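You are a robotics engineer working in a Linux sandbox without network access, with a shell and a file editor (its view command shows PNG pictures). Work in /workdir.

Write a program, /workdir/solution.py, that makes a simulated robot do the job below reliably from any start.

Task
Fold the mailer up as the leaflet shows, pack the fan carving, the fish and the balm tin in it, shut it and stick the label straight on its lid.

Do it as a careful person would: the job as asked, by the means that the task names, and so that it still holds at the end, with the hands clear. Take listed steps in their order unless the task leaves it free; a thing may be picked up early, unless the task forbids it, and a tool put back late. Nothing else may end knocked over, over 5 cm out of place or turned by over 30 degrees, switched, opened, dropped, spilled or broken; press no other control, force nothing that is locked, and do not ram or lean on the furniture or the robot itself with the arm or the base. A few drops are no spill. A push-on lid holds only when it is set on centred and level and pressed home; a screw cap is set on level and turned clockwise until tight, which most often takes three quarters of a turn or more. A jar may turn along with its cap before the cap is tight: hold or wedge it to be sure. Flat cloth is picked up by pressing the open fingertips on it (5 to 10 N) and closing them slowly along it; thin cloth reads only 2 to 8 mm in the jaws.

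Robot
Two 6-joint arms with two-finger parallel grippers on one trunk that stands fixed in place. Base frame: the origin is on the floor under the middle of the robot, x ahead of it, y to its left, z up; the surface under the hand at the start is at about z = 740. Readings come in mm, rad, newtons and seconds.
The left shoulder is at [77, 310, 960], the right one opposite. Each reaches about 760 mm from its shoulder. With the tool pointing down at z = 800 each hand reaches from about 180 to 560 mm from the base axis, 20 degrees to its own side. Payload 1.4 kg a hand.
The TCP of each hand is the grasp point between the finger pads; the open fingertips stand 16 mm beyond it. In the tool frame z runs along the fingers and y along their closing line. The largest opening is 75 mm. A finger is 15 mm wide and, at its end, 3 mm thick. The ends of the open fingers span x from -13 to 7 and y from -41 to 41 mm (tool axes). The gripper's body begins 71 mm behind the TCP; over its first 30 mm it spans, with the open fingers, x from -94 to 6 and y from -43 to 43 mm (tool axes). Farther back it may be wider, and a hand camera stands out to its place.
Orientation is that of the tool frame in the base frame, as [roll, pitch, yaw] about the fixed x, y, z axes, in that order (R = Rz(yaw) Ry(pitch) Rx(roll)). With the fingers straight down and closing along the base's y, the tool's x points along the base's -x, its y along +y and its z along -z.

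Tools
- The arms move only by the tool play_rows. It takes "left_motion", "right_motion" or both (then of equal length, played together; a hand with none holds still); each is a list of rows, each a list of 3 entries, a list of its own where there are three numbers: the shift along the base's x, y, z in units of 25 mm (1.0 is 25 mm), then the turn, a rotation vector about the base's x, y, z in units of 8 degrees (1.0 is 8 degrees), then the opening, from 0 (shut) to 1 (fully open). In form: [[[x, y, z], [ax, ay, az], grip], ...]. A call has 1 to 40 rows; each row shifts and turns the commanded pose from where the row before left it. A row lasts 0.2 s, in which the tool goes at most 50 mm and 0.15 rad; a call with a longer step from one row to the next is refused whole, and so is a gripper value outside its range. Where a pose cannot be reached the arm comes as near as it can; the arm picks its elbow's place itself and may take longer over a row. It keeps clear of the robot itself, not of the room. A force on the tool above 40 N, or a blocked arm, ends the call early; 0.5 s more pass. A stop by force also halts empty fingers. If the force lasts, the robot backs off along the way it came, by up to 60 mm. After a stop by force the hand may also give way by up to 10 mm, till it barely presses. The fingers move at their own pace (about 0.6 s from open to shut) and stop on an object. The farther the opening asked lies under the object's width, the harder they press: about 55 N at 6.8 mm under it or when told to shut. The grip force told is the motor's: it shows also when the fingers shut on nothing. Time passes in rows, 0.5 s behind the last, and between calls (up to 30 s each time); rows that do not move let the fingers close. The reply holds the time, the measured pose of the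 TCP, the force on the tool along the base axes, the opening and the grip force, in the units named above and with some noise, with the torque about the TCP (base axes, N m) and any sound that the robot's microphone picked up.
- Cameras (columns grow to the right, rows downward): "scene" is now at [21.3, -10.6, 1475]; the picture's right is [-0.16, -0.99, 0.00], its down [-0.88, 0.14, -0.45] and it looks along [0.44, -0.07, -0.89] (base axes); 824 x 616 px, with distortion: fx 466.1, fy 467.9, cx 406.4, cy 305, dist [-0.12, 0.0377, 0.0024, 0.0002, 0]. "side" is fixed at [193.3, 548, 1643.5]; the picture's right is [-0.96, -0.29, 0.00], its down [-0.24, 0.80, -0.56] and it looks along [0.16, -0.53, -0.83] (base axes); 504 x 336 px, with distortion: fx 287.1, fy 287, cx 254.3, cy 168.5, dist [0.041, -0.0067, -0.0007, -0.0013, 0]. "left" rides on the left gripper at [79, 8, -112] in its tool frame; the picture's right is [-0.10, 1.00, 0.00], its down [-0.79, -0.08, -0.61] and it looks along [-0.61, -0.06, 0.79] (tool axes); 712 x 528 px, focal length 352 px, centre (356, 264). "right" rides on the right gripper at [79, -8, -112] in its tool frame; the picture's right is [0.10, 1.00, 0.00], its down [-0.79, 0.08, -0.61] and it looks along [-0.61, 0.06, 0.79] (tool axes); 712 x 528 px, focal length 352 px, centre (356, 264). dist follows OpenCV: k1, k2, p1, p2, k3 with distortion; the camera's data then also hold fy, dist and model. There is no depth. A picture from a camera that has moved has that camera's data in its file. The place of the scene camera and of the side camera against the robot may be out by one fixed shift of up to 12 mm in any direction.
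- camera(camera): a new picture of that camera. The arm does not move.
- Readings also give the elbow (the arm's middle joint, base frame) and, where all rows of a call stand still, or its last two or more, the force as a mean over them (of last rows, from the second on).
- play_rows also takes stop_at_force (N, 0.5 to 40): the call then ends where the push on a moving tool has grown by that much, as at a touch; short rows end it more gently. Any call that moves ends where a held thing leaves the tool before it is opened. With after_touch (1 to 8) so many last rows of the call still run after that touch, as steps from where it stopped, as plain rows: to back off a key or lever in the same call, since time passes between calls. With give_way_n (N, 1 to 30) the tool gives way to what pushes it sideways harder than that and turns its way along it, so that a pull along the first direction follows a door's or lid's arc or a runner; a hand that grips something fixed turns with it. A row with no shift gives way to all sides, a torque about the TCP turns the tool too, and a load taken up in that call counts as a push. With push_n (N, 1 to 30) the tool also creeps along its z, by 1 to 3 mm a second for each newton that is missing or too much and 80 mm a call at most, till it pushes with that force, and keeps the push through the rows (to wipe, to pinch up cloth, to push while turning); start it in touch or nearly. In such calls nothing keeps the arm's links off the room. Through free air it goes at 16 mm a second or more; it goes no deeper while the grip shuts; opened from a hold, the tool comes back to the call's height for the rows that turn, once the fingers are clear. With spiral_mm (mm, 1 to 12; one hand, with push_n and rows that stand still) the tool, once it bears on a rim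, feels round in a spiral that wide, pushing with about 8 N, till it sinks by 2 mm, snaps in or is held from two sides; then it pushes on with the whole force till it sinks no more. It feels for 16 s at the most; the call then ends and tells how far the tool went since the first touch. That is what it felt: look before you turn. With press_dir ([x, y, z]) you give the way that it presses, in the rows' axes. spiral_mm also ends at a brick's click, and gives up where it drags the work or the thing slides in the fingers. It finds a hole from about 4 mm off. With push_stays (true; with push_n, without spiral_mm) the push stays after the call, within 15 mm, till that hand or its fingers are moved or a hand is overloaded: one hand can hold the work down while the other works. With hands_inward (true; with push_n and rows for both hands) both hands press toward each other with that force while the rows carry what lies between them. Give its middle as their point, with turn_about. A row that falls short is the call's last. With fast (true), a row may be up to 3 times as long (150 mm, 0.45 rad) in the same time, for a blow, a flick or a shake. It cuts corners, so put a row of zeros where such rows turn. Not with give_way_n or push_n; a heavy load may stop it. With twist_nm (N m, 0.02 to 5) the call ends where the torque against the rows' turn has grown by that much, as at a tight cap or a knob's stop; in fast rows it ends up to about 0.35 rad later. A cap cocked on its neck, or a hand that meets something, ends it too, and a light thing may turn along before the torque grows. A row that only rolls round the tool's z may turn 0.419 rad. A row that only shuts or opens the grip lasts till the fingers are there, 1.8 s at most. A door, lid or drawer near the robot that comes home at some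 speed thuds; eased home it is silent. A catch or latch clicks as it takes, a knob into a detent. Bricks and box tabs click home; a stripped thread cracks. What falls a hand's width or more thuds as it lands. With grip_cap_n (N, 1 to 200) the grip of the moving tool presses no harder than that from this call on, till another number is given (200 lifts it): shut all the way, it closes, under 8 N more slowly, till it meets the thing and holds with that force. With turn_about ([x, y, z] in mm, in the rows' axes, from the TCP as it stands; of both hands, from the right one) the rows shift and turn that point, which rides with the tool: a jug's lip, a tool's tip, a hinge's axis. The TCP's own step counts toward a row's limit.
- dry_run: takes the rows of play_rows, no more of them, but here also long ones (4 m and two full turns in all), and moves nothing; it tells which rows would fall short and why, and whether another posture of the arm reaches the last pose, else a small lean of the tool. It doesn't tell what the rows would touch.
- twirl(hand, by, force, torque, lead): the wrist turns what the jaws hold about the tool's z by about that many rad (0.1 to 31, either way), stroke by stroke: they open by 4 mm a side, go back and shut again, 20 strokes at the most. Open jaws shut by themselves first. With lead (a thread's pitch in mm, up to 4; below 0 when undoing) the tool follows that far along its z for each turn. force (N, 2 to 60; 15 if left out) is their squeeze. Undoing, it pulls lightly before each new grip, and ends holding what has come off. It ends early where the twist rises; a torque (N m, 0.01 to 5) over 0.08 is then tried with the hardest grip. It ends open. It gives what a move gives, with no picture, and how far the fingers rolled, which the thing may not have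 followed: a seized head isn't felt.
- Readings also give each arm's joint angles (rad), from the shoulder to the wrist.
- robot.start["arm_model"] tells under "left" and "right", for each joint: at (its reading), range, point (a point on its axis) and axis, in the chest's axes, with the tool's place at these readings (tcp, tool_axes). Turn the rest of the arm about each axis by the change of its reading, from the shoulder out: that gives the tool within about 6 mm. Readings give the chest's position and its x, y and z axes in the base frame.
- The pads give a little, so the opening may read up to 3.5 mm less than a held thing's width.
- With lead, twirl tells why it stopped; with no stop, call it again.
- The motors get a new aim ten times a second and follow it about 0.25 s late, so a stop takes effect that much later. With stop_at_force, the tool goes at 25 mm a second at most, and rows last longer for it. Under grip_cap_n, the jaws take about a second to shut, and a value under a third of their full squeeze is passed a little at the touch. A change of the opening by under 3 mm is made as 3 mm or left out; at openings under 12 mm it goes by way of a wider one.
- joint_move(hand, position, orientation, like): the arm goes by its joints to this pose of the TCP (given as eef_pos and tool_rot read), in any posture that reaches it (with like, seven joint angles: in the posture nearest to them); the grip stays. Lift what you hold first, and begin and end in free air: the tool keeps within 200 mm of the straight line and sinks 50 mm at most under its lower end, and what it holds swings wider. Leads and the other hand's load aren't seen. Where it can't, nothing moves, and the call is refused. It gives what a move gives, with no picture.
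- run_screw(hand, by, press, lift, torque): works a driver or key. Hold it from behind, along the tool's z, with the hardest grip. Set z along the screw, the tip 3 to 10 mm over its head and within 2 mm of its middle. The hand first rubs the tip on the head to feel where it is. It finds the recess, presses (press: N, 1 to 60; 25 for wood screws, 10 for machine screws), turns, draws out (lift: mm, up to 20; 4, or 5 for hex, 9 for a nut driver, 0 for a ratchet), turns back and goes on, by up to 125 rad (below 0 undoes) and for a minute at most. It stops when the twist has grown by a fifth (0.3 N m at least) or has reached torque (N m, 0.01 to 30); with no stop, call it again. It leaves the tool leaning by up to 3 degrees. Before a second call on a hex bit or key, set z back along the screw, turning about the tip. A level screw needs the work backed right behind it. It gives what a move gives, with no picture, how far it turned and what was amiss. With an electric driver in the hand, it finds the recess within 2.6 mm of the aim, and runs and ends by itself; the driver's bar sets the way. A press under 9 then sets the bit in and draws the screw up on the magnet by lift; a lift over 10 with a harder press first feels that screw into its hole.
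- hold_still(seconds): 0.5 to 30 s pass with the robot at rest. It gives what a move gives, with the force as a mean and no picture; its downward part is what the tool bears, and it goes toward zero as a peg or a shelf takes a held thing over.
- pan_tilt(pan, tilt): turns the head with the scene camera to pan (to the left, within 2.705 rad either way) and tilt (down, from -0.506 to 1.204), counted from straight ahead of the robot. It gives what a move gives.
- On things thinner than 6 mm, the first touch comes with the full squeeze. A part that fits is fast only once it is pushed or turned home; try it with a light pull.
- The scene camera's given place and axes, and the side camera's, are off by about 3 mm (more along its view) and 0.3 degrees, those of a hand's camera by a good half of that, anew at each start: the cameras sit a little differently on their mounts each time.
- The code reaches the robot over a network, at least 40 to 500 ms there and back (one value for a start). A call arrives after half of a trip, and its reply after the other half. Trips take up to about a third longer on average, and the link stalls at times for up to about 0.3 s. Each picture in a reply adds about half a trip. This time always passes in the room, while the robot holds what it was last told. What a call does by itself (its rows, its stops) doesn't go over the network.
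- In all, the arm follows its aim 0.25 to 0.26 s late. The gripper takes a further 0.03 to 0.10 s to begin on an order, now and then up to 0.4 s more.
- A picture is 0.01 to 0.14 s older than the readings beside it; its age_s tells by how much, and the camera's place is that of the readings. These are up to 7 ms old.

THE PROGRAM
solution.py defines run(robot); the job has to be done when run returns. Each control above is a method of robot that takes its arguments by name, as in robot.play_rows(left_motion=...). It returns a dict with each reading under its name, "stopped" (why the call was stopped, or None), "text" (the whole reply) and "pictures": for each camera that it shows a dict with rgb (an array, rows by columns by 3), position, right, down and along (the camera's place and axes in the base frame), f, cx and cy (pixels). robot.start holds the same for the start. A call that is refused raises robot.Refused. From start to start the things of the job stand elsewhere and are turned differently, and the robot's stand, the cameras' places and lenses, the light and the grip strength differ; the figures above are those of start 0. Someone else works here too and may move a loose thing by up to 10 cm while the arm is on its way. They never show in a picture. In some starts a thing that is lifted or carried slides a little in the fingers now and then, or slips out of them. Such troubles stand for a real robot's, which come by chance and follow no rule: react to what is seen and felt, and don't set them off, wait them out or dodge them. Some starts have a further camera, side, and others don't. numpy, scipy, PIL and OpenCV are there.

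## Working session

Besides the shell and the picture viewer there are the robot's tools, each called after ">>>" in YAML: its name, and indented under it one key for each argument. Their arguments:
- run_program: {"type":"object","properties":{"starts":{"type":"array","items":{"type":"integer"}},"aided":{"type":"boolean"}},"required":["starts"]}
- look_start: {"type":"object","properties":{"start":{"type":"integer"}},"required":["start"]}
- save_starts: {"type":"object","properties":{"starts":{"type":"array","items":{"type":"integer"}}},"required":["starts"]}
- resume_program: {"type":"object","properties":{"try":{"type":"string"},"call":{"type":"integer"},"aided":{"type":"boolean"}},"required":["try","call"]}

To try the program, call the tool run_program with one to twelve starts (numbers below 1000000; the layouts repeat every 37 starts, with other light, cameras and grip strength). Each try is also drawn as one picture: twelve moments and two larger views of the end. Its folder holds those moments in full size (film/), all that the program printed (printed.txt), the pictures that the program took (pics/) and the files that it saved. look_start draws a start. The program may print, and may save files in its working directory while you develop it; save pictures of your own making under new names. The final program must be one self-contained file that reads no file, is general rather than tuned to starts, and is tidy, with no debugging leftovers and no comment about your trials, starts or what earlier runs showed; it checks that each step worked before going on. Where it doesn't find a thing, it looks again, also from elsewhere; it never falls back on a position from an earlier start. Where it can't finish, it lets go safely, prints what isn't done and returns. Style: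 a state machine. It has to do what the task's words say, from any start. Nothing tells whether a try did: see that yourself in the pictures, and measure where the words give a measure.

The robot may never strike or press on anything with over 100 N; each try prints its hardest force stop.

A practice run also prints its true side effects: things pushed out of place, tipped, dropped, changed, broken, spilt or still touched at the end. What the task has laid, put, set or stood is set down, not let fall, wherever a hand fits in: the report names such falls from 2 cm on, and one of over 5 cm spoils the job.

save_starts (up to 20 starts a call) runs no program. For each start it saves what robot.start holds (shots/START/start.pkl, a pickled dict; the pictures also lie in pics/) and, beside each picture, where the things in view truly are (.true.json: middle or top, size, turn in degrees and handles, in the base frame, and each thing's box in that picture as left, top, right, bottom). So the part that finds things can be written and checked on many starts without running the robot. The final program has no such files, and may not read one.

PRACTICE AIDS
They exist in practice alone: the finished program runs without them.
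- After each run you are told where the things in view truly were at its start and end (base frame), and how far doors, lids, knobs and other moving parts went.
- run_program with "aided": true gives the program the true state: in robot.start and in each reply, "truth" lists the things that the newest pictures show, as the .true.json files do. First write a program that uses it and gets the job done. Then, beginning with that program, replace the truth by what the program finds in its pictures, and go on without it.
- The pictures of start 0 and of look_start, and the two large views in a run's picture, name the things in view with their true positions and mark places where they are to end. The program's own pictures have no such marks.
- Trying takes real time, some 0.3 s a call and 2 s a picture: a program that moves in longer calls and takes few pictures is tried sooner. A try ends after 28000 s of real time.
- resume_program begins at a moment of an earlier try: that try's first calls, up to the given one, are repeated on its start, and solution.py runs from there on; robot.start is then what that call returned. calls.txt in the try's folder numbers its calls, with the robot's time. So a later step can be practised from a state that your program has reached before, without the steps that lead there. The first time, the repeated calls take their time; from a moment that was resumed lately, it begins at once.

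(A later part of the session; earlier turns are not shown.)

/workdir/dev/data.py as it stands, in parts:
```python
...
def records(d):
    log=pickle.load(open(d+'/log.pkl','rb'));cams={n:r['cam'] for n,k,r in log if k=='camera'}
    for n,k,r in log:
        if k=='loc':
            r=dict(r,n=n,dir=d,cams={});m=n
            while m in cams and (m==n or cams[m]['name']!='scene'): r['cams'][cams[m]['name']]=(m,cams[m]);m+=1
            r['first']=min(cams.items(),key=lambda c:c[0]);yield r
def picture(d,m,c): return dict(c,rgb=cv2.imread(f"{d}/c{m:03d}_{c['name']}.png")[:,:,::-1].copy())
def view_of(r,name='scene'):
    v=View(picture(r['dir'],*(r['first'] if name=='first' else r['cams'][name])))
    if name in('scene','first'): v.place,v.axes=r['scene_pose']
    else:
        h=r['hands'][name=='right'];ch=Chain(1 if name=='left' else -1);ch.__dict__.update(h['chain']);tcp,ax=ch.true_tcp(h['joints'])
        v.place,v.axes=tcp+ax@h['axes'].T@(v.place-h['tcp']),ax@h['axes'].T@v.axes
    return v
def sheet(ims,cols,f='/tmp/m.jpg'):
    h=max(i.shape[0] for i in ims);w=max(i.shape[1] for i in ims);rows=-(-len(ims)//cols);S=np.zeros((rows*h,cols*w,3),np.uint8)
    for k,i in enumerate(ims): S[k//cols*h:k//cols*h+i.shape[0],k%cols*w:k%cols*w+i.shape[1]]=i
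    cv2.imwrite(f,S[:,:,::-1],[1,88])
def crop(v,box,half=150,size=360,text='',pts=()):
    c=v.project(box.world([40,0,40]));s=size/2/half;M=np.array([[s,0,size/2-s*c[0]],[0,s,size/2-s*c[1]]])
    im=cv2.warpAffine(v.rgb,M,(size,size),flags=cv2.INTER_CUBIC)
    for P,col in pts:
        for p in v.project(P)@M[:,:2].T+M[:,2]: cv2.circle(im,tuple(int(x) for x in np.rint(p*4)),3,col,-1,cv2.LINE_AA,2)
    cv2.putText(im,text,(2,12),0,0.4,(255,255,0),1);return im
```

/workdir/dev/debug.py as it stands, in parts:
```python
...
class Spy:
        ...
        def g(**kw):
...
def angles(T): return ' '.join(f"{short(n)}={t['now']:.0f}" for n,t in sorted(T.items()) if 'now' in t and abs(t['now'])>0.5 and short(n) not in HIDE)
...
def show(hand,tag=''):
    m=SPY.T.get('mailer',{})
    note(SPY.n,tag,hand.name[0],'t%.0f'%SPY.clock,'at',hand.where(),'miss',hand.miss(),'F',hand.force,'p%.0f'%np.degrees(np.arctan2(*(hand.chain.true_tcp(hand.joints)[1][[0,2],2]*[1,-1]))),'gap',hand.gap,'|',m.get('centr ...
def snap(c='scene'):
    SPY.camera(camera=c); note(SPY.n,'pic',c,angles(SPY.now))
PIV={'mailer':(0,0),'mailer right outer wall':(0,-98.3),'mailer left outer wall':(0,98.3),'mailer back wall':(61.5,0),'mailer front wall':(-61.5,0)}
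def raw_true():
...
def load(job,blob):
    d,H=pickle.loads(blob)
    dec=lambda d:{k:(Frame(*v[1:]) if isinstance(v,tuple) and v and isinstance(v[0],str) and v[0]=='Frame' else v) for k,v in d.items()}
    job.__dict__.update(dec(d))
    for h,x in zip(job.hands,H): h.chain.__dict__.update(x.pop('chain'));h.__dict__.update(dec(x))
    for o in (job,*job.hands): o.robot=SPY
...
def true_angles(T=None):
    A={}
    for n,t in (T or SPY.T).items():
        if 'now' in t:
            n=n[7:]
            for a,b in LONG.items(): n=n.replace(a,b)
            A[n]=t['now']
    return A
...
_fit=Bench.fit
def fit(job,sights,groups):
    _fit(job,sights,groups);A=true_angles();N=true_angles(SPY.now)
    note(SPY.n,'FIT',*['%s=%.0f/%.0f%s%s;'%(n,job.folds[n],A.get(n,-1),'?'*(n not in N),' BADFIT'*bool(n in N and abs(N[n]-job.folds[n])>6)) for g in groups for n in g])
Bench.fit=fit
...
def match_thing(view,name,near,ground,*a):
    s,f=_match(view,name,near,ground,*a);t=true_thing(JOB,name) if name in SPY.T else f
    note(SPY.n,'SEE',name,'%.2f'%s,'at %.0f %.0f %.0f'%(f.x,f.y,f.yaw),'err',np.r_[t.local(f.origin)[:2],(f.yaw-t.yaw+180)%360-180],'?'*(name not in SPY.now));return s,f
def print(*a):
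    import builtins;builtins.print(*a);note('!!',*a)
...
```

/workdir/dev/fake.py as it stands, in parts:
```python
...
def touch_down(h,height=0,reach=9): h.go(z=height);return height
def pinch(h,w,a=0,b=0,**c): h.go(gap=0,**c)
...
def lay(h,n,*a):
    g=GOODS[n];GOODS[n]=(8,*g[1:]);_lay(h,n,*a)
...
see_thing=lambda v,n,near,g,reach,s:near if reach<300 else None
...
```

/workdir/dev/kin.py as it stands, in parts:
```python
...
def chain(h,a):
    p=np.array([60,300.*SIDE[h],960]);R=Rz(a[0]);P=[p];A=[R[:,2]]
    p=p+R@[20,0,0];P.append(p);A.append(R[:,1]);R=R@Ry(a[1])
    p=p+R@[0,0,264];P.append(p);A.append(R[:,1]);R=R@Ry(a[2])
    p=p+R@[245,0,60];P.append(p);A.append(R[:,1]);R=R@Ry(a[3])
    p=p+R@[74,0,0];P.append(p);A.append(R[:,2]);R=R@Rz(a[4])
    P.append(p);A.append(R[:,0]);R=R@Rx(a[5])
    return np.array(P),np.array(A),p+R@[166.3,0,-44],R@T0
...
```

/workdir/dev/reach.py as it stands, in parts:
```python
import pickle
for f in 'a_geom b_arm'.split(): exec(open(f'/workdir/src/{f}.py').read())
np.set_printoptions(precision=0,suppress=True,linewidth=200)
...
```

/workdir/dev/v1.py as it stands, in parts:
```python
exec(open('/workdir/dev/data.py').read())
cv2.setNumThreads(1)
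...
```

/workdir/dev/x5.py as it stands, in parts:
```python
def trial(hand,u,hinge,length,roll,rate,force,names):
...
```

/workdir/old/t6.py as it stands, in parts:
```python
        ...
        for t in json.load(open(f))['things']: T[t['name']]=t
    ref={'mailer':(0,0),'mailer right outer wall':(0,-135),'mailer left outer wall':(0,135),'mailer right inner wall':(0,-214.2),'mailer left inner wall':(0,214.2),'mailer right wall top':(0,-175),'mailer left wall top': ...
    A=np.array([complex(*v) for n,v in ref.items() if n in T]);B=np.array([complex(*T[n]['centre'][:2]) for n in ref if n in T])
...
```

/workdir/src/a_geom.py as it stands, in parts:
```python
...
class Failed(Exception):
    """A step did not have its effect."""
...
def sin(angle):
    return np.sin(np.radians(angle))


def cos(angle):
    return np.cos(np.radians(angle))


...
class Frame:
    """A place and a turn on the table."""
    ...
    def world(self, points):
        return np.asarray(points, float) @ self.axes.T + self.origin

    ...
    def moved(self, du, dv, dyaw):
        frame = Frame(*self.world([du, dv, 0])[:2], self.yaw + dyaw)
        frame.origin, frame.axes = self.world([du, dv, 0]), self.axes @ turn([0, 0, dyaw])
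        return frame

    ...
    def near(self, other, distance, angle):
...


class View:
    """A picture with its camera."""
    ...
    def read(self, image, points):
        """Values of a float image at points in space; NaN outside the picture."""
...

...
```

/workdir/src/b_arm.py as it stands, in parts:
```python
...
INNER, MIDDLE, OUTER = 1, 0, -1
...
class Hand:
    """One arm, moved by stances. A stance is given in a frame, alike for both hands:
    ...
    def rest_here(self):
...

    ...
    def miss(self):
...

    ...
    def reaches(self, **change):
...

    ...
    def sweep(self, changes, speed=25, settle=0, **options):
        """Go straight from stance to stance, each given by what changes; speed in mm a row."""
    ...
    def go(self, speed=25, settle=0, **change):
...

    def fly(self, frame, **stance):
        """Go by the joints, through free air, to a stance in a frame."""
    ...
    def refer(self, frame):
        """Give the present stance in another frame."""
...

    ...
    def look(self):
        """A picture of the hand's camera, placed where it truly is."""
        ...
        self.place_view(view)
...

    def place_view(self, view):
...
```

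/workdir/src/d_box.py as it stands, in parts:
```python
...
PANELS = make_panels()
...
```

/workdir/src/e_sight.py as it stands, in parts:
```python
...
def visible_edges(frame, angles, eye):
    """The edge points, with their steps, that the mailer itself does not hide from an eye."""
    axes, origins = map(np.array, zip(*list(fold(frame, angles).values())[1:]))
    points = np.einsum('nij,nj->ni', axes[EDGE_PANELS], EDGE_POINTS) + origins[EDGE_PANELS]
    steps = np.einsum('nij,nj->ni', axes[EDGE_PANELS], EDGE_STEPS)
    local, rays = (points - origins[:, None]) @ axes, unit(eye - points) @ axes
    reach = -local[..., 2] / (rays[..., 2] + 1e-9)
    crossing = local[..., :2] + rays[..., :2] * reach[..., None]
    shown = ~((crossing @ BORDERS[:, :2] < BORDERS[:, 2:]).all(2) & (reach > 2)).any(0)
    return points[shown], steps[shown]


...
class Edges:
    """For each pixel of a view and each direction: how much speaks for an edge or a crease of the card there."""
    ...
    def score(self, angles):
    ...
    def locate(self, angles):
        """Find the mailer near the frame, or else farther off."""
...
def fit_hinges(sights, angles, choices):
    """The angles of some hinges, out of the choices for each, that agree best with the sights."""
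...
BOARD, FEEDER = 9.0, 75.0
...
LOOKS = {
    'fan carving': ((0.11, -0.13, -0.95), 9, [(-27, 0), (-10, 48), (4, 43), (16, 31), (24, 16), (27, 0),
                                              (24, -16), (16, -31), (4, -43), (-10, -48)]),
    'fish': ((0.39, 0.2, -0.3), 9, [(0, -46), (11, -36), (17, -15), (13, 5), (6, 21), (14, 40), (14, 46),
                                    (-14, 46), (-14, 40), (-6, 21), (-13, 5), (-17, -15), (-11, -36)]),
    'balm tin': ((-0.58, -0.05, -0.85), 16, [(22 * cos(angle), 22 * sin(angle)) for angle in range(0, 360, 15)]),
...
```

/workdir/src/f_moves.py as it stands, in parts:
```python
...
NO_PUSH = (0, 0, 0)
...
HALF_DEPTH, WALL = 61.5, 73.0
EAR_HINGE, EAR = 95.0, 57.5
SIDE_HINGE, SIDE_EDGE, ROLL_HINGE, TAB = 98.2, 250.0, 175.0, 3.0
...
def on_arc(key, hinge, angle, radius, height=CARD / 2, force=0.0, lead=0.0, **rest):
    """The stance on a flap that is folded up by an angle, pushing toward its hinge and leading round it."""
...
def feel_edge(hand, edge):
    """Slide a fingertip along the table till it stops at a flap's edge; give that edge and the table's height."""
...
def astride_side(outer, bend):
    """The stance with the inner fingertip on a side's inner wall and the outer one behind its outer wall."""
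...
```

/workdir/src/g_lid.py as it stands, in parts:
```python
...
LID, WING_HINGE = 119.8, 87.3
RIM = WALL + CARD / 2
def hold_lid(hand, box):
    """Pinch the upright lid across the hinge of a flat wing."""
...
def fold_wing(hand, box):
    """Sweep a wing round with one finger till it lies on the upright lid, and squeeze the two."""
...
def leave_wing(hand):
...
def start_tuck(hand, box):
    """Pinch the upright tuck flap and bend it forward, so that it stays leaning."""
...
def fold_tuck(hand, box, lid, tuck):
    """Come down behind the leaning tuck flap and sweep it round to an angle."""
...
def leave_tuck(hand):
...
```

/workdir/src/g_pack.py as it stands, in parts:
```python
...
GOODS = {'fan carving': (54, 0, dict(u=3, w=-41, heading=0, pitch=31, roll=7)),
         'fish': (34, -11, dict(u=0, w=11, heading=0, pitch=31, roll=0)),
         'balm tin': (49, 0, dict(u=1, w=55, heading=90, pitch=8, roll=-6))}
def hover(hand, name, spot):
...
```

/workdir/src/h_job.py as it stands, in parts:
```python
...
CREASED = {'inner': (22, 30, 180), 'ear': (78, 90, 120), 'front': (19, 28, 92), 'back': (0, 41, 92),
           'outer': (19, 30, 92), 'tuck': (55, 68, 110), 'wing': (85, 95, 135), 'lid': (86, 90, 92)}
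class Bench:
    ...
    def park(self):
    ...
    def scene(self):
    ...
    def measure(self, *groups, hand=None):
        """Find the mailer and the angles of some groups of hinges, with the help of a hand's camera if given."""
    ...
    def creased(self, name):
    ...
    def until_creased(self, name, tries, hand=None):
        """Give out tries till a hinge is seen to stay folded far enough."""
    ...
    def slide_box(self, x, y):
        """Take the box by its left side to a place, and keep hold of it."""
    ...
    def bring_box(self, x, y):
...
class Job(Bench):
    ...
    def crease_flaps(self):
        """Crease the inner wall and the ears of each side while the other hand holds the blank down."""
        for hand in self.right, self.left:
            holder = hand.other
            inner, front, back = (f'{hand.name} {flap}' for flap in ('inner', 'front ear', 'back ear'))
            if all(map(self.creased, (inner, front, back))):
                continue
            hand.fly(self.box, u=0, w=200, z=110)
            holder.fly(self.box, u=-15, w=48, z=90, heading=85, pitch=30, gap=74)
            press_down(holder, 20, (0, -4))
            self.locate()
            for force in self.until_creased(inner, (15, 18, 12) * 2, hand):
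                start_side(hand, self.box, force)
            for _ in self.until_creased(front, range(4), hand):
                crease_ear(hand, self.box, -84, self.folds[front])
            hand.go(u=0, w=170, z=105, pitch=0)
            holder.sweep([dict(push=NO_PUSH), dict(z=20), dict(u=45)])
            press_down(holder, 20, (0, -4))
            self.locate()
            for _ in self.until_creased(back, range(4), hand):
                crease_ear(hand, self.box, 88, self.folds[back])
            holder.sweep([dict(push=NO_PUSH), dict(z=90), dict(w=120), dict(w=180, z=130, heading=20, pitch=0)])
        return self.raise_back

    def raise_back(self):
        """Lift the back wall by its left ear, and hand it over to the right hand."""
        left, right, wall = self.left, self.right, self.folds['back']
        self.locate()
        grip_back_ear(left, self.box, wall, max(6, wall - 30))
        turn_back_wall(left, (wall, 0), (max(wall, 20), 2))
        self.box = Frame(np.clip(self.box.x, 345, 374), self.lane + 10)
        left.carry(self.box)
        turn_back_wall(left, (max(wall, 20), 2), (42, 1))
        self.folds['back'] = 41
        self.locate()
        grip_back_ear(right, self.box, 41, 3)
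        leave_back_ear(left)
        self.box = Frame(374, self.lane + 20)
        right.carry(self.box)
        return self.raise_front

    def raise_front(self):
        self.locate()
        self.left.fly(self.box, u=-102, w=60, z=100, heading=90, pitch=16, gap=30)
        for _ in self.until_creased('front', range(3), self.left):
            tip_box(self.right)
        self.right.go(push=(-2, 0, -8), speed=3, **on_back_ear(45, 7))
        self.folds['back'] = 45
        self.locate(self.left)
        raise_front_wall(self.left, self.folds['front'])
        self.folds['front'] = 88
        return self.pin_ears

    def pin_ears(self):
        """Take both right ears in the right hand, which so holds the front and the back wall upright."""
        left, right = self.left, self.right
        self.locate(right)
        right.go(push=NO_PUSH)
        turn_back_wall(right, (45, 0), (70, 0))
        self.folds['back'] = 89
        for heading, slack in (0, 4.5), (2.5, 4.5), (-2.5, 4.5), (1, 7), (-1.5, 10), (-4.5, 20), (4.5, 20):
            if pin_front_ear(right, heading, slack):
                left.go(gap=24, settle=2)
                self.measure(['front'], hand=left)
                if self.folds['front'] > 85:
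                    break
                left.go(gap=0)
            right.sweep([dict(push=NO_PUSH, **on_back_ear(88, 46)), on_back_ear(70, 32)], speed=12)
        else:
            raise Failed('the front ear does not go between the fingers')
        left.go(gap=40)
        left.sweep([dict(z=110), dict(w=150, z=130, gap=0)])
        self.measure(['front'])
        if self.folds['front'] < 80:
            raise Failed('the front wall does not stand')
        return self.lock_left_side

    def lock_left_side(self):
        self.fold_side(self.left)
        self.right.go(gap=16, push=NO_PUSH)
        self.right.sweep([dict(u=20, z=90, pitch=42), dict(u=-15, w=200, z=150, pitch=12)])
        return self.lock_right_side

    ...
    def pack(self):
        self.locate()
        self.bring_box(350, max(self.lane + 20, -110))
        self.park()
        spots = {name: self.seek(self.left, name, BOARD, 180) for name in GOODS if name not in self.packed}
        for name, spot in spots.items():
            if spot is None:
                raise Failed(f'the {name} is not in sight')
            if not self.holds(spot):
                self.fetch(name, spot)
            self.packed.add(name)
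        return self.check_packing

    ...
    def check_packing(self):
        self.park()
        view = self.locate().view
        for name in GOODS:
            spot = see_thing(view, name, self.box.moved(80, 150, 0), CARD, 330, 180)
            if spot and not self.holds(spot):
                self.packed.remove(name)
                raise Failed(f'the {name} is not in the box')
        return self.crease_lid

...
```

```bash
cd /workdir && python3 - <<'E'
import re
p='src/d_box.py';s=open(p).read()
p2='src/e_sight.py';s2=open(p2).read()
old='''    """The edge points, with their steps, that the mailer itself does not hide from an eye."""'''
assert old in s2
s2=s2.replace(old,'''    """The edge points, with their steps, that the mailer does not hide from an eye. An angle of NaN drops a flap."""')
s2=s2.replace("    return points[shown], steps[shown]","    shown &= np.isfinite(points[:, 0])\n    return points[shown], steps[shown]")
open(p2,'w').write(s2)
E
cat > dev/v4.py <<'E'
exec(open('/workdir/dev/data.py').read())
cv2.setNumThreads(1)
rng=np.random.default_rng(0)
G={'raise_back':[['back']],'raise_front':[['back']],'pin_ears':[['back']],'lock_left_side':[['left outer','left inner']],'lock_right_side':[['right outer','right inner']],'pack':[['right outer','right inner']],'check_packing':[['left outer','left inner']],'crease_lid':[['lid','tuck']]}
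for d in sys.argv[1:]:
    last=None;o=[]
    for r in records(d):
        tag=r['tag'] if r['tag']!='recover' else last;last=tag
        if tag not in G: continue
        t=time.time();v=view_of(r);T=Frame(*r['box']);A={n:r['all'].get(n,0) if n in r['now'] or n.endswith(('ear','wing')) else r['folds'][n] for n in PANELS}
        names=G[tag][0]
        for n in names:
            if 'inner' in n: A[n]=r['all'].get(n,0)+r['all'].get(n.replace('inner','top'),0);A[n.replace('inner','top')]=0
            else: A[n]=r['all'].get(n,0)
        b=T.moved(*rng.uniform(-1,1,3)*[25,25,7]);E=Edges(v,b)
        try: E.locate({**A,**{n:np.nan for n in names+['front']*('back' in names)}})
        except Failed: o.append('\n  LOST')
        b=E.frame
        if 'inner' in names[-1]:
            s=names[0].split()[0]
            H=[{s+' outer':90,s+' top':85,s+' inner':95}]+[{s+' outer':a,s+' top':max(0,c-40)/2,s+' inner':c-max(0,c-40)/2} for a in range(0,70,5) for c in range(20,150,8)]
            sc=[E.score({**A,**h}) for h in H];h=H[int(np.argmax(sc))];f={names[0]:h[s+' outer'],names[1]:h[s+' top']+h[s+' inner']};x='m%.0f'%(sc[0]-max(sc[1:]))
        else: f=fit_hinges([E],{**A,**{n:0 for n in names}},{n:np.arange(0,CREASED[n.split()[-1]][2],1.5*len(names)**2) for n in names});x=''
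        o.append('%d%s'%(r['n'],'' if b.near(T,5,2) else '!LOC%.0f'%np.linalg.norm(b.origin-T.origin))+':'+','.join('%.0f/%.0f%s'%(f[n],A[n],'?'*(n not in r['now'])) for n in names)+x)
    print(d[-7:],*o)
E
time (python3 dev/v4.py runs/082_start{0,3,8,12} > /tmp/a.txt & python3 dev/v4.py runs/082_start{17,19,20,21} >/tmp/b.txt; wait); cat /tmp/a.txt /tmp/b.txt
```

```text
  File "<stdin>", line 6
    s2=s2.replace(old,'''    """The edge points, with their steps, that the mailer does not hide from an eye. An angle of NaN drops a flap."""')
                      ^
SyntaxError: unterminated triple-quoted string literal (detected at line 8)
Traceback (most recent call last):
  File "/workdir/dev/v4.py", line 16, in <module>
    try: E.locate({**A,**{n:np.nan for n in names+['front']*('back' in names)}})
         ~~~~~~~~^^^^^^^^^^^^^^^^^^^^^^^^^^^^^^^^^^^^^^^^^^^^^^^^^^^^^^^^^^^^^^^
  File "<string>", line 705, in locate
  File "<string>", line 676, in search
  File "<string>", line 653, in sample
  File "scipy/spatial/_ckdtree.pyx", line 560, in scipy.spatial._ckdtree.cKDTree.__init__
ValueError: data must be finite, check for nan or inf values
Traceback (most recent call last):
  File "/workdir/dev/v4.py", line 16, in <module>
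    try: E.locate({**A,**{n:np.nan for n in names+['front']*('back' in names)}})
         ~~~~~~~~^^^^^^^^^^^^^^^^^^^^^^^^^^^^^^^^^^^^^^^^^^^^^^^^^^^^^^^^^^^^^^^
  File "<string>", line 705, in locate
  File "<string>", line 676, in search
  File "<string>", line 653, in sample
  File "scipy/spatial/_ckdtree.pyx", line 560, in scipy.spatial._ckdtree.cKDTree.__init__
ValueError: data must be finite, check for nan or inf values

real	0m1.216s
user	0m1.990s
sys	0m0.264s
```

```bash
cd /workdir && cat > ed.py <<'E'
#!/usr/bin/env python3
# edits from stdin:  @@@ file / old / ===== / new
import sys,re
for blk in re.split(r'^@@@ ',sys.stdin.read(),flags=re.M)[1:]:
    f,rest=blk.split('\n',1);old,new=rest.split('=====\n');f=f.strip();f=f if '/' in f else f'src/{f}.py'
    s=open(f).read()
    if '\n...\n' in old:
        a,b=old.split('\n...\n');a+='\n';assert s.count(a)==1,(f,a,s.count(a));i=s.index(a);j=s.index(b,i+len(a))+len(b);s=s[:i]+new+s[j:]
    else:
        assert s.count(old)==1,(f,old,s.count(old));s=s.replace(old,new)
    open(f,'w').write(s)
E
chmod +x ed.py; ./ed.py <<'E'
@@@ e_sight
    return points[shown], steps[shown]
=====
    shown &= np.isfinite(points[:, 0])
    return points[shown], steps[shown]
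@@@ e_sight
    """The edge points, with their steps, that the mailer itself does not hide from an eye."""
=====
    """The edge points, with their steps, that the mailer does not hide from an eye. A NaN angle drops a flap."""
E
export OMP_NUM_THREADS=1; time (python3 dev/v4.py runs/082_start{0,3,8,12} > /tmp/a.txt & python3 dev/v4.py runs/082_start{17,19,20,21} >/tmp/b.txt; wait); cat /tmp/a.txt /tmp/b.txt
```

```text
_start0 315:0/-0 328:42/41 341:51/39 354:48/39 358:42/44 365:44/44 384:90/91 390:90/91 403:35/68?,36/30m-22 442!LOC7:0/2?,20/37m-16 453:0/2?,36/37m-29 466:35/78?,36/39m-33 527:90/90?,180/180?m3 538:90/90?,180/179?m3 549:90/90?,180/179?m3 560:90/90?,180/179?m3 578:90/90,180/179m1 579:10/90,148/179m-2 590:90/90?,180/179m4 641:90/90?,180/179?m4 663:90/90,180/179m1 664:90/90,180/179m0 675:90/90?,180/180m2 729:90/90?,180/179?m2
_start3 442:0/0 455:39/39 468:39/37 481:40/36 485:42/42 492:42/42 511:88/89 517:90/89 530:35/68?,36/32m-21 572:50/52?,116/115m-16 592:30/17?,124/120m-7 612:10/-0?,124/118m-14 630:15/-0?,116/118?m-17 631:40/38? 644:42/42 657:45/42 662!LOC8:45/46 671:45/49 697:38/41? 698:39/41? 
  LOST 711!LOC17:28/40
_start8 282:0/-0 295:44/42 308:44/40 321:45/40 325:45/45 332:46/45 351:88/88 357!LOC6:88/88 370:35/67?,36/32m-28 413:0/2?,36/33m-25 424:0/2?,36/33m-30 437:35/78?,36/36m-30 478!LOC8:30/90?,140/179?m-3 491:90/90?,180/179?m1 510:90/90?,180/179?m2 548:10/90?,132/179?m-1 584:10/90?,132/179?m-2 609:45/90?,108/179?m-6 622:0/-1,90/-0 631:0/0,0/-0 646!LOC6:0/0,90/35 674:0/-1?,66/72? 694:0/2?,78/71?
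start12 320:0/0 333:42/41 346:40/39 359:42/39 363:42/44 
  LOST 389!LOC9:27/20? 472:0/0? 485:44/41 498:40/39 503:46/43 512:44/43 
  LOST 527!LOC77:87/87 533:87/87 544:0/-0?,20/22m-29 555:0/0?,20/22m-29 575:0/0?,20/22m-21 586:0/-0?,20/22m-30 597:0/0?,20/22m-29 608:0/0?,20/22m-29 626:0/0?,20/22m-8 627:40/36? 640!LOC7:54/36 653!LOC7:26/36 658!LOC6:27/36 665:30/32 702:40/33 708:39/33 721:35/61?,28/33m-27
start17 318:0/-0 331:42/42 344:40/40 357:42/40 361:42/45 372:46/45 391:90/90 397:90/90 410:35/65?,36/33m-19 455:15/90?,124/179?m-5 496:30/90?,140/179?m-3 537:20/90?,140/179?m-2 555:65/90?,60/180?m-1 556:5/0,20/30m-20 567:0/0?,28/30?m-21 580:30/62?,28/33m-22 
  LOST 612!LOC54:50/90,108/165m-4
start19 421:0/-0 434:42/42 447:42/40 460:42/40 464:45/44 471:44/44 490:90/90 496!LOC9:90/89 509:40/86?,36/33m-19 552:0/3?,28/28m-24 563:0/3?,28/28m-23 576:40/79?,20/31m-22 618:15/90?,132/179?m-3 656:10/90?,140/179?m-2 686:60/90?,44/179?m-1 687:60/90?,28/179?m-0 698:15/90?,132/179?m-3 730:65/90?,36/180?m-3 754:60/90?,44/179?m-3 755:60/90?,44/179?m-3 766:65/90?,36/179?m-1
start20 339:0/-0 352:40/40 365:38/37 378:40/37 382:44/42 389:44/42 408!LOC77:28/91 414!LOC6:90/91 427:40/66?,28/34m-18 471:0/0?,44/36m-20 482:0/0?,36/36m-24 495:40/78?,28/38m-24 538:45/90?,132/179?m-1 551:45/90?,140/179?m-2 570:90/90?,180/179?m0 612:90/90?,180/179?m1 652:35/90?,124/179?m-1 677:35/90?,124/179?m-5 690:0/1,0/-0? 699:0/-0,0/-0 714:6/-0,18/36 729:0/-0,54/59 744:0/-1,54/59 772:12/-1?,6/59? 792:12/2?,6/59?
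start21 355:0/-0 368:42/41 381:42/40 394:44/39 398:44/44 409:42/44 428:90/90 434!LOC6:90/90 447:35/66?,28/34m-20 488:0/2?,36/31m-23 499:0/2?,36/31m-26 512:35/63?,36/34m-23 551:35/90?,124/179?m-2 564:90/90?,180/179?m1 587:90/90?,180/179?m2 625:90/90?,180/179?m1 661:0/90?,140/179?m-2 684:90/90?,180/179?m2 697:0/-1,36/-0 706:0/0,0/-0 721:0/-0,12/35 736:0/-0,66/70 751:0/-1,66/70 766:0/-1?,66/70? 784:0/-1?,66/70? 804:0/-0?,66/69?
real	2m21.998s
user	4m28.837s
sys	0m0.462s
```

```bash
cd /workdir && python3 - <<'E'
import pickle,glob,re
for d in sorted(glob.glob('runs/082_*')):
    L={n:r for n,k,r in pickle.load(open(d+'/log.pkl','rb')) if k=='play_rows'};o=[]
    for l in open(d+'/out.txt'):
        m=re.match(r'(\d+) lock_side (.) t\d+ at \[(.*?)\]',l)
        if m and int(m[1]) in L:
            s={'l':'left','r':'right'}[m[2]];r=L[int(m[1])];z=float(m[3].split()[2])
            if 15<r[s+'_finger_gap']<30: o.append('%s%s z%.0f g%.0f f%.1f;'%(m[1],m[2],z,r[s+'_finger_gap'],r[s+'_finger_force']))
    print(d[-7:],*o[:7])
E
```

```text
_start0 415l z28 g20 f3.1; 431l z18 g24 f0.1; 433l z109 g24 f0.0; 478r z26 g20 f2.8; 598r z24 g22 f0.1; 683r z20 g22 f0.0;
start12 563l z20 g22 f0.0; 746l z28 g22 f1.2;
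start17 422l z28 g22 f1.7; 463l z23 g22 f0.0; 504l z25 g21 f0.0; 588r z14 g22 f1.7;
start19 521l z29 g22 f2.9; 541l z20 g24 f0.0; 543l z111 g24 f0.1; 588r z27 g22 f2.1; 626r z25 g22 f0.0; 664r z45 g20 f0.2; 706r z19 g22 f0.3;
start20 435l z30 g22 f2.0; 507r z28 g22 f2.8; 525r z19 g24 f0.1; 527r z110 g24 f0.0;
start21 459l z27 g20 f4.2; 477l z18 g24 f0.0; 479l z112 g24 f0.0; 524r z28 g21 f3.3; 538r z19 g24 f0.1; 540r z108 g24 f0.1;
start22
start23
start26 402l z27 g20 f7.4; 420l z18 g24 f0.0; 422l z109 g24 f0.2; 463r z28 g22 f7.3; 473r z19 g24 f0.1; 475r z111 g24 f0.1;
_start3 542l z30 g21 f3.1; 580l z27 g22 f0.0; 600l z26 g22 f0.1;
start31 412l z30 g21 f3.3; 432l z19 g24 f0.1; 434l z111 g24 f0.0; 479r z26 g22 f1.4; 497r z19 g24 f0.1; 499r z111 g24 f0.1;
_start8 382l z28 g20 f3.2; 402l z19 g24 f0.0; 404l z111 g24 f0.0; 449r z28 g22 f2.3; 465r z19 g24 f0.1; 467r z110 g24 f0.0;
```

```bash
cd /workdir && cat > dev/v5.py <<'E'
exec(open('/workdir/dev/data.py').read())
def handview(d,n,side='left'):
    log=pickle.load(open(d+'/log.pkl','rb'));c=[r['cam'] for m,k,r in log if m==n and k=='camera'][0];rep=[r for m,k,r in log if m<n and k=='play_rows'][-1]
    rec=[r for m,k,r in log if k=='loc' and m<n][-1];h=Hand(None,side,rep);h.chain.__dict__.update(rec['hands'][side=='right']['chain'])
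    v=View(picture(d,n,c));v.mount=h.axes.T@(v.place-h.tcp),h.axes.T@v.axes;v.joints=h.joints;h.place_view(v);return v
if __name__=='__main__':
    ims=[]
    for st,n,name,f in((8,499,'fan carving',(508,317,2)),(21,572,'fan carving',(506,322,0)),(26,507,'fan carving',(632,218,0)),(8,529,'fish',(426,316,0)),(31,571,'fish',(516,218,0)),(8,571,'balm tin',(346,313,0))):
        v=handview(f'runs/082_start{st}',n);s,g=match_thing(v,name,Frame(*f),BOARD,30,20);t,h,o=LOOKS[name]
        P=np.concatenate([np.linspace(a,b,4) for a,b in zip(o,o[1:]+o[:1])]);P=g.world(np.c_[P,P[:,0]*0+BOARD+h])
        ims.append(crop(v,g.moved(-40,0,0),110,300,'%.0f %.0f'%(g.x-f[0],g.y-f[1]),[(P,(255,255,0))]))
    sheet(ims,6)
E
python3 dev/v5.py
```

```text
(no output)
```

View /tmp/m.jpg

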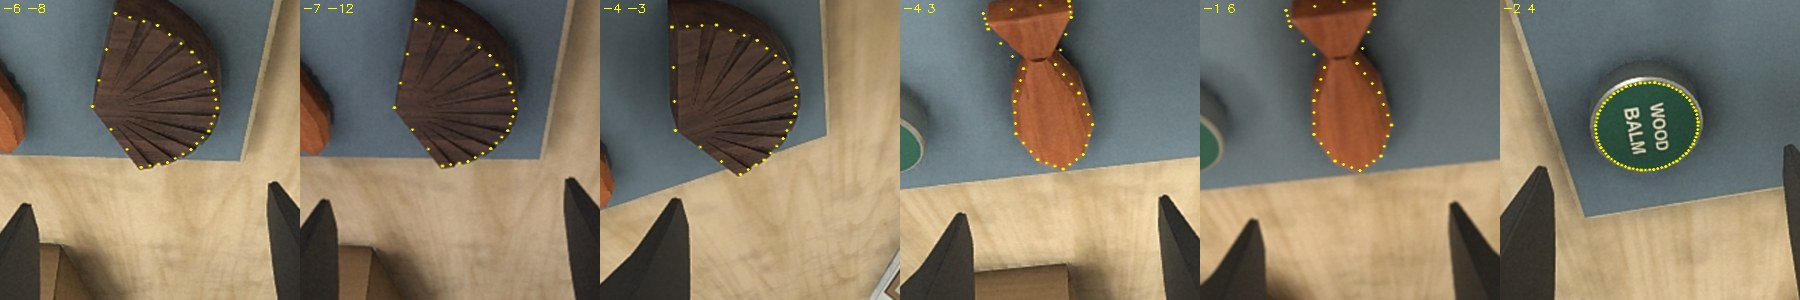

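```bash
cd /workdir && ./ed.py <<'E'
@@@ b_arm
        self.gap = reply[self.name + '_finger_gap']
=====
        self.gap, self.squeeze = reply[self.name + '_finger_gap'], reply[self.name + '_finger_force']
@@@ b_arm
        """Make the pose that the hand has got to its stance."""
        self.rest_here()
=====
        """Make the pose that the hand has got to its stance."""
@@@ e_sight
    'fan carving': ((0.11, -0.13, -0.95), 9, [(-27, 0), (-10, 48), (4, 43), (16, 31), (24, 16), (27, 0),
                                              (24, -16), (16, -31), (4, -43), (-10, -48)]),
=====
    'fan carving': ((0.11, -0.13, -0.95), 15, [(-27, 0), (-10, 48), (4, 43), (16, 31), (24, 16), (27, 0),
                                               (24, -16), (16, -31), (4, -43), (-10, -48)]),
@@@ e_sight
def fit_hinges(sights, angles, choices):
...
        return sum(edges.score({**angles, **trial}) for edges in sights) - min(change / 10, 0.5)
=====
def fit_hinges(sights, angles, choices, reluctance=0.5):
    """The angles of some hinges, out of the choices for each, that agree best with the sights."""
    def merit(trial):
        change = sum(abs(angle - angles[name]) for name, angle in trial.items())
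        return sum(edges.score({**angles, **trial}) for edges in sights) - min(change / 10, reluctance)
@@@ f_moves
    for _ in range(2):
        for hand in hands:
            hand.stance['push'] = hand.stance['push'] - np.clip(hand.miss() * [0.7, 0.7, 0], -6, 6)
=====
    for _ in range(4):
        for hand in hands:
            hand.stance['push'] = hand.stance['push'] - np.clip(hand.miss() * [0.35, 0.35, 0], -2.5, 2.5)
@@@ f_moves
def lift_by_edge(hand, hinge, edge, angle, force=16):
...
                  for a in np.r_[8, np.linspace(13, angle, 9)]])
=====
def lift_by_edge(hand, hinge, edge, angle, force=16, dip=0):
    """Raise a flat flap by the friction of a fingertip against its edge, and let it spring back.

    Up to the angle dip the hand turns with the flap, so that its other finger keeps the hinge down.
    """
    edge, table = feel_edge(hand, edge)
    hand.sweep([dict(w=edge, push=(0, -force, 0))]
               + [on_arc('w', hinge, a, edge - hinge, table + 1.5, force + min(a / 4, 2), speed=1 if a < 8 else 3 + a / 6,
                         roll=hand.stance['roll'] - min(a, np.interp(a, (25, 60), (dip, 0))))
                  for a in np.r_[5, 8, np.linspace(13, angle, 9)]])
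@@@ f_moves
    hand.fly(box, u=-30, w=SIDE_EDGE, z=70, roll=4, gap=70, finger=OUTER)
...
    lift_by_edge(hand, ROLL_HINGE, SIDE_EDGE + TAB * (hand.stance['u'] < -10), 85, force)
=====
    hand.fly(box, u=-30, w=SIDE_EDGE, z=70, roll=4, gap=73, finger=OUTER)
    hand.go(u=next((u for u in range(-44, 0, 8) if hand.reaches(u=u - 4, z=-12)), 0), z=45)
    lift_by_edge(hand, ROLL_HINGE, SIDE_EDGE + TAB * (hand.stance['u'] < -10), 85, force, dip=9)
@@@ f_moves
    hand.sweep([dict(u=-HALF_DEPTH + 2, finger=MIDDLE, gap=12), dict(z=40, roll=-1, pitch=28, push=NO_PUSH)], speed=8)
    pinch(hand, 'front wall')
=====
    hand.go(z=40, roll=-1, pitch=28, gap=16, push=(3.5, 0, -1), speed=8)
    pinch(hand, 'front wall', 1, 6, u=-HALF_DEPTH + 2, finger=MIDDLE, push=NO_PUSH, settle=2)
@@@ f_moves
    first, slope, over = astride_side(outer, bend), np.clip(outer + bend - 90, 25, 90), (88, np.clip(bend, 62, 85))
=====
    first, over = astride_side(outer, bend), (88, np.clip(bend, 62, 85))
    slope = 75 - first['roll']
@@@ f_moves
def lock_side(hand):
...
    hand.go(gap=26, push=NO_PUSH)
=====
def squeeze_side(hand):
    """Shut the fingers on a straddled side. Tells whether both its walls are between them."""
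    for _ in range(4):
        hand.go(w=EAR_HINGE, z=25, gap=0, settle=3)
        if hand.gap < 9.8:
            break
        hand.go(gap=hand.gap + 4)
    return 6.5 < hand.gap < 15


def press_side(hand):
    """Press a squeezed side's tabs home with the palm. Tells whether they clicked, or hold the wall off the finger."""
    hand.clicks = 0
    hand.sweep([dict(gap=0)], settle=2, grip_cap_n=2)
    hand.sweep([dict(z=18, push=(0, 0, -force)) for force in (0, 5, 10, 15, 20, 22, 24)], settle=4)
    for force in np.arange(27, 52, 3):
        if np.linalg.norm(hand.force) > 32.5:
            break
        hand.go(push=(0, 0, -force), settle=4)
    hand.go(settle=8)
    hand.sweep([dict(push=(0, 0, -12)), dict(push=NO_PUSH)])
    hand.sweep([dict(gap=28), dict(z=27, speed=3)], settle=2, grip_cap_n=200)
    hand.go(gap=20, w=EAR_HINGE - 1, settle=3)
    return hand.clicks > 0 or hand.squeeze < 0.7


def lock_side(hand):
    """Shut a straddled side and leave it. Tells whether it is locked."""
    hand.sweep([dict(finger=MIDDLE, u=u, w=101 - gap / 2, gap=gap, roll=0, z=25) for u, gap in ((15, 28), (21, 22))],
               speed=10)
    locked = any(squeeze_side(hand) and press_side(hand) for _ in range(4))
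    hand.go(gap=26 if locked else 60, settle=2)
    hand.sweep([dict(z=40), dict(u=5, z=110, pitch=30), dict(u=-35, pitch=18), dict(u=-50, w=190, z=125)], speed=16)
    return locked


def hold_side(hand, box):
    """Take a locked side between the fingers, not so hard that its tabs are wedged out."""
    hand.fly(box, u=-25, w=EAR_HINGE, z=115, pitch=18, gap=34)
    hand.sweep([dict(z=42)], speed=16, grip_cap_n=22)
    pinch(hand, 'side of the box', 7, 12, settle=3)


def leave_side(hand):
    hand.go(gap=26, push=NO_PUSH, settle=2)
@@@ f_moves
    hand.sweep([dict(z=105, u=-35, pitch=18), dict(z=125, u=-50, w=190)])
=====
    hand.sweep([dict(z=105, u=-35), dict(z=125, u=-50, w=190)], grip_cap_n=200)
@@@ g_lid
    def on_wing(angle):
...
    hand.sweep([dict(u=HALF_DEPTH + 25, w=175, z=130), dict(w=WING_HINGE + 37)])
=====
    def on_wing(angle):
        radius, force = np.interp(angle, (90, 140), (47, 37)), np.interp(angle, (0, 50, 110, 165), (0, 3, 3, 0))
        u = HALF_DEPTH - radius * sin(angle) + np.interp(angle, (0, 90), (8, 1.5)) * cos(angle)
        behind = HALF_DEPTH + np.interp(angle, (0, 90, 140), (14, 12, 3))
        return dict(u=u, w=WING_HINGE + radius * cos(angle) + 1.5 * sin(angle), gap=behind - u,
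                    push=(-force * cos(angle), -force * sin(angle), 0))

    hand.fly(box, u=0, w=210, z=150, heading=90, pitch=72, finger=INNER, gap=6)
    hand.sweep([dict(u=HALF_DEPTH + 25, w=175, z=130), dict(w=on_wing(0)['w'])])
@@@ g_lid
        if np.linalg.norm(hand.miss()[::2]) > 12:
=====
        if hand.miss()[2] > 12:
@@@ g_pack
def pick(hand, name, spot, hold):
...
    hand.go(z=ground + 32, speed=10)
=====
def straddle(hand, spot, hold):
    hand.refer(spot)
    hand.go(u=0, w=hold, z=BOARD + 32, heading=90, settle=2)


def pick(hand, name):
    """Take the thing under the fingers across its width, and lift it clear of the others."""
    width, _, place = GOODS[name]
    lag = hand.miss()[2]
    ground = touch_down(hand, BOARD + 3, 20) - hand.gap / 2 * abs(sin(place['roll']))
    hand.sweep([dict(z=ground + 2.5 - max(lag, 0)), dict(gap=0)], settle=4, grip_cap_n=25)
    hand.laden = True
    hand.go(z=ground + 42, speed=10)
@@@ g_pack
    hand.sweep([dict(place, u=-6 - hold, w=230), dict(w=170, z=RIM + 24), dict(w=place['w'])])
=====
    hand.sweep([dict(w=195), dict(place, u=-6 - hold, w=185), dict(w=160, z=RIM + 24), dict(w=place['w'])])
@@@ h_job
    def fit(self, sights, groups):
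...
            self.folds.update(fit_hinges(sights, self.folds, choices))
=====
    def fit(self, sights, groups, reluctance=0.5):
        for names in groups:
            choices = {name: [self.folds[name], *np.arange(0, CREASED[name.split()[-1]][2], 1.5 * len(names)**2)]
                       for name in names}
            self.folds.update(fit_hinges(sights, self.folds, choices, reluctance))

    def overviews(self):
        """Sights of the mailer with the hands clear: from the scene camera, then from each hand's camera."""
        yield Edges(self.scene(), self.box)
        for hand in self.hands:
            hand.fly(Frame(0, self.lane), u=370, w=260, z=220, heading=90, pitch=30, gap=74)
            view = hand.look()
            hand.park()
            yield Edges(view, self.box)

    def reassess(self, doubtful):
        """Find the mailer by the panels that are not in doubt, then the angles of the doubtful hinges."""
        for edges in self.overviews():
            with suppress(Failed):
                edges.locate({**self.folds, **dict.fromkeys(doubtful, np.nan)})
                self.fit([edges], [doubtful], reluctance=7)
            with suppress(Failed):
                edges.locate(self.folds)
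                self.box = edges.frame
                return
        raise Failed('the mailer is not in sight')
@@@ h_job
            clicked = lock_side(hand)
...
            self.locate()
=====
            self.folds.update({outer: 90, top: 85, inner: 95})
            if lock_side(hand):
                return
            self.folds.update({outer: 50, top: 0, inner: 115})
            self.measure([outer, inner])
@@@ h_job
           'outer': (19, 30, 92), 'tuck': (55, 68, 110), 'wing': (85, 95, 135), 'lid': (86, 90, 92)}
=====
           'outer': (19, 30, 70), 'tuck': (52, 68, 110), 'wing': (85, 100, 135), 'lid': (86, 90, 92)}
@@@ h_job
CREASED = {'inner': (22, 30, 180), 'ear': (78, 90, 120), 'front': (19, 28, 92), 'back': (0, 41, 92),
=====
CREASED = {'inner': (22, 30, 140), 'ear': (78, 90, 120), 'front': (19, 28, 92), 'back': (0, 41, 60),
@@@ h_job
        self.box = Frame(374, self.lane + 20)
=====
        self.box = Frame(378, self.lane + 20)
@@@ h_job
        self.left.fly(self.box, u=-102, w=60, z=100, heading=90, pitch=16, gap=30)
=====
        self.left.fly(self.box, u=-102, w=60, z=100, heading=90, pitch=16, gap=30)
        if self.folds['front']:
            self.measure(['front'], hand=self.left)
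@@@ h_job
        self.fold_side(self.left)
=====
        self.fold_side(self.left)
        self.folds.update(front=89.5, back=89.5)
@@@ h_job
        self.slide_box(368, self.lane + 90)
=====
        self.slide_box(378, self.lane + 90)
@@@ h_job
        for _ in range(3):
            grasp = Frame(spot.x, spot.y, (spot.yaw + 25) % 180 - 25)
...
            spot = seen
=====
        hand = self.left
        for _ in range(4):
            flip = (spot.yaw + 25) % 180 - 25 - spot.yaw
            hold = GOODS[name][1] * cos(flip)
            hover(hand, name, spot.moved(0, 0, flip))
            seen = see_thing(hand.look(), name, spot, BOARD, 120, 20)
            if seen and seen.near(spot, 25, 15):
                straddle(hand, seen.moved(0, 0, flip), hold)
                spot, seen = seen, see_thing(hand.look(), name, seen, BOARD, 120, 20) or seen
                if seen.near(spot, 12, 10):
                    pick(hand, name)
                    self.locate()
                    return lay(hand, name, self.box, hold)
            if seen is None:
                break
            spot = seen
@@@ h_job
        return self.crease_lid

    def crease_lid(self):
...
        return self.shut_lid
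=====
        self.bring_box(352, np.clip(self.lane + 60, -45, 20))
        return self.crease_tuck

    def crease_tuck(self):
        """Crease the tuck flap while the left hand holds the lid."""
        left, right = self.left, self.right
        hold_lid(left, self.box)
        left.go(push=(-2, 0, -5))
        self.locate()
        for _ in self.until_creased('tuck', range(3)):
            if self.folds['tuck'] < 25:
                start_tuck(right, self.box)
                self.folds['tuck'] = 35
                self.locate()
            fold_tuck(right, self.box, 0, 132)
            right.go(settle=5)
            leave_tuck(right)
        return self.crease_wings

    def crease_wings(self):
        """Crease the right wing, and hold the lid by it for the left one."""
        left, right = self.left, self.right
        fold_wing(right, self.box)
        self.folds['right wing'] = 175
        right.go(push=(-1, 0, -9))
        if not left.parked:
            left.go(gap=30, push=NO_PUSH)
            left.go(w=190, z=165)
        self.locate()
        fold_wing(left, self.box)
        left.go(settle=16)
        for hand in self.hands:
            leave_wing(hand)
            self.folds[hand.name + ' wing'] = CREASED['wing'][1]
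        self.locate()
        return self.shut_lid
@@@ h_job
        loose = [[hand.name + ' outer', hand.name + ' inner'] for hand in self.hands if not self.locked(hand)]
...
        return self.stick_label if self.creased('lid') else self.shut_lid
=====
        self.spring_back()
        self.reassess(AT_STAKE.get(self.broken_off, []))
        self.spring_back()
        if not self.locked(self.left):
            return self.square_blank if self.broken_off in ('square_blank', 'crease_flaps') else self.raise_back
        for done, state in ((self.locked(self.right), self.lock_right_side), (len(self.packed) == len(GOODS), self.pack),
                            (self.folds['tuck'] > 25, self.check_packing), (self.creased('right wing'), self.crease_tuck),
                            (self.creased('left wing'), self.crease_wings), (self.creased('lid'), self.shut_lid)):
            if not done:
                return state
        return self.stick_label
@@@ h_job
        self.packed, self.labelled, self.setbacks = set(), False, 0
=====
        self.packed, self.labelled, self.setbacks, self.broken_off = set(), False, 0, None
@@@ h_job
            return self.recover if self.setbacks < 9 else self.finish
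=====
            if state != self.recover:
                self.broken_off = state.__name__
            return self.recover if self.setbacks < 12 else self.finish
@@@ h_job
class Job(Bench):
=====
# The hinges whose angles are in doubt when a state breaks off.
AT_STAKE = {'raise_back': ['back'], 'raise_front': ['back'], 'pin_ears': ['back'], 'crease_tuck': ['tuck'],
            'lock_left_side': ['left outer', 'left inner'], 'lock_right_side': ['right outer', 'right inner'],
            'shut_lid': ['lid', 'tuck']}


class Job(Bench):
@@@ h_job
    def fold_side(self, hand):
=====
    def spring_back(self):
        """Note the angles to which the flaps return when no hand holds them."""
        limits = {'right wing': 100} if self.locked(self.left) else {'front': 50, 'back': 40}
        self.folds.update({name: min(self.folds[name], limit) for name, limit in limits.items()})
        for hand in self.hands:
            if not self.locked(hand):
                self.folds[hand.name + ' inner'] += self.folds[hand.name + ' top']
                self.folds[hand.name + ' top'] = 0

    def fold_side(self, hand):
@@@ dev/debug.py
def fit(job,sights,groups):
    _fit(job,sights,groups);A=true_angles();N=true_angles(SPY.now)
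=====
def fit(job,sights,groups,**k):
    _fit(job,sights,groups,**k);A=true_angles();N=true_angles(SPY.now)
E
sed -i "s/'gap',hand.gap,'|'/'gap',hand.gap,*(['sq',hand.squeeze] if tag=='press_side' else []),'|'/" dev/debug.py
python3 dev/fake.py 2>&1 | head -8 | cut -c1-600
```

```text
Not done: sticking the label on straight
300 -170 789.4000000000001 {('grip_back_ear', 'l'): 4, ('leave_back_ear', 'l'): 7, ('start_tuck', 'r'): 4, ('fold_tuck', 'r'): 3, ('leave_tuck', 'r'): 6, ('fold_wing', 'r'): 20, ('leave_wing', 'r'): 13}
Not done: sticking the label on straight
345 30 787.0 {('hover', 'l'): 11, ('straddle', 'l'): 4, ('hold_lid', 'l'): 13, ('fold_wing', 'r'): 4, ('crease_wings', 'l'): 4, ('fold_wing', 'l'): 19, ('leave_wing', 'l'): 9}
Not done: sticking the label on straight
320 -70 792.6 {('hold_lid', 'l'): 3, ('fold_wing', 'r'): 16, ('fold_wing', 'l'): 8, ('leave_wing', 'r'): 6}
(20, 30) {'w': 189, 'z': 45, 'finger': 1, 'u': -5, 'roll': 50, 'pitch': 15, 'gap': 30}
(30, 30) {'w': 180, 'z': 60, 'finger': 1, 'u': -5, 'roll': 50, 'pitch': 15, 'gap': 30}
```

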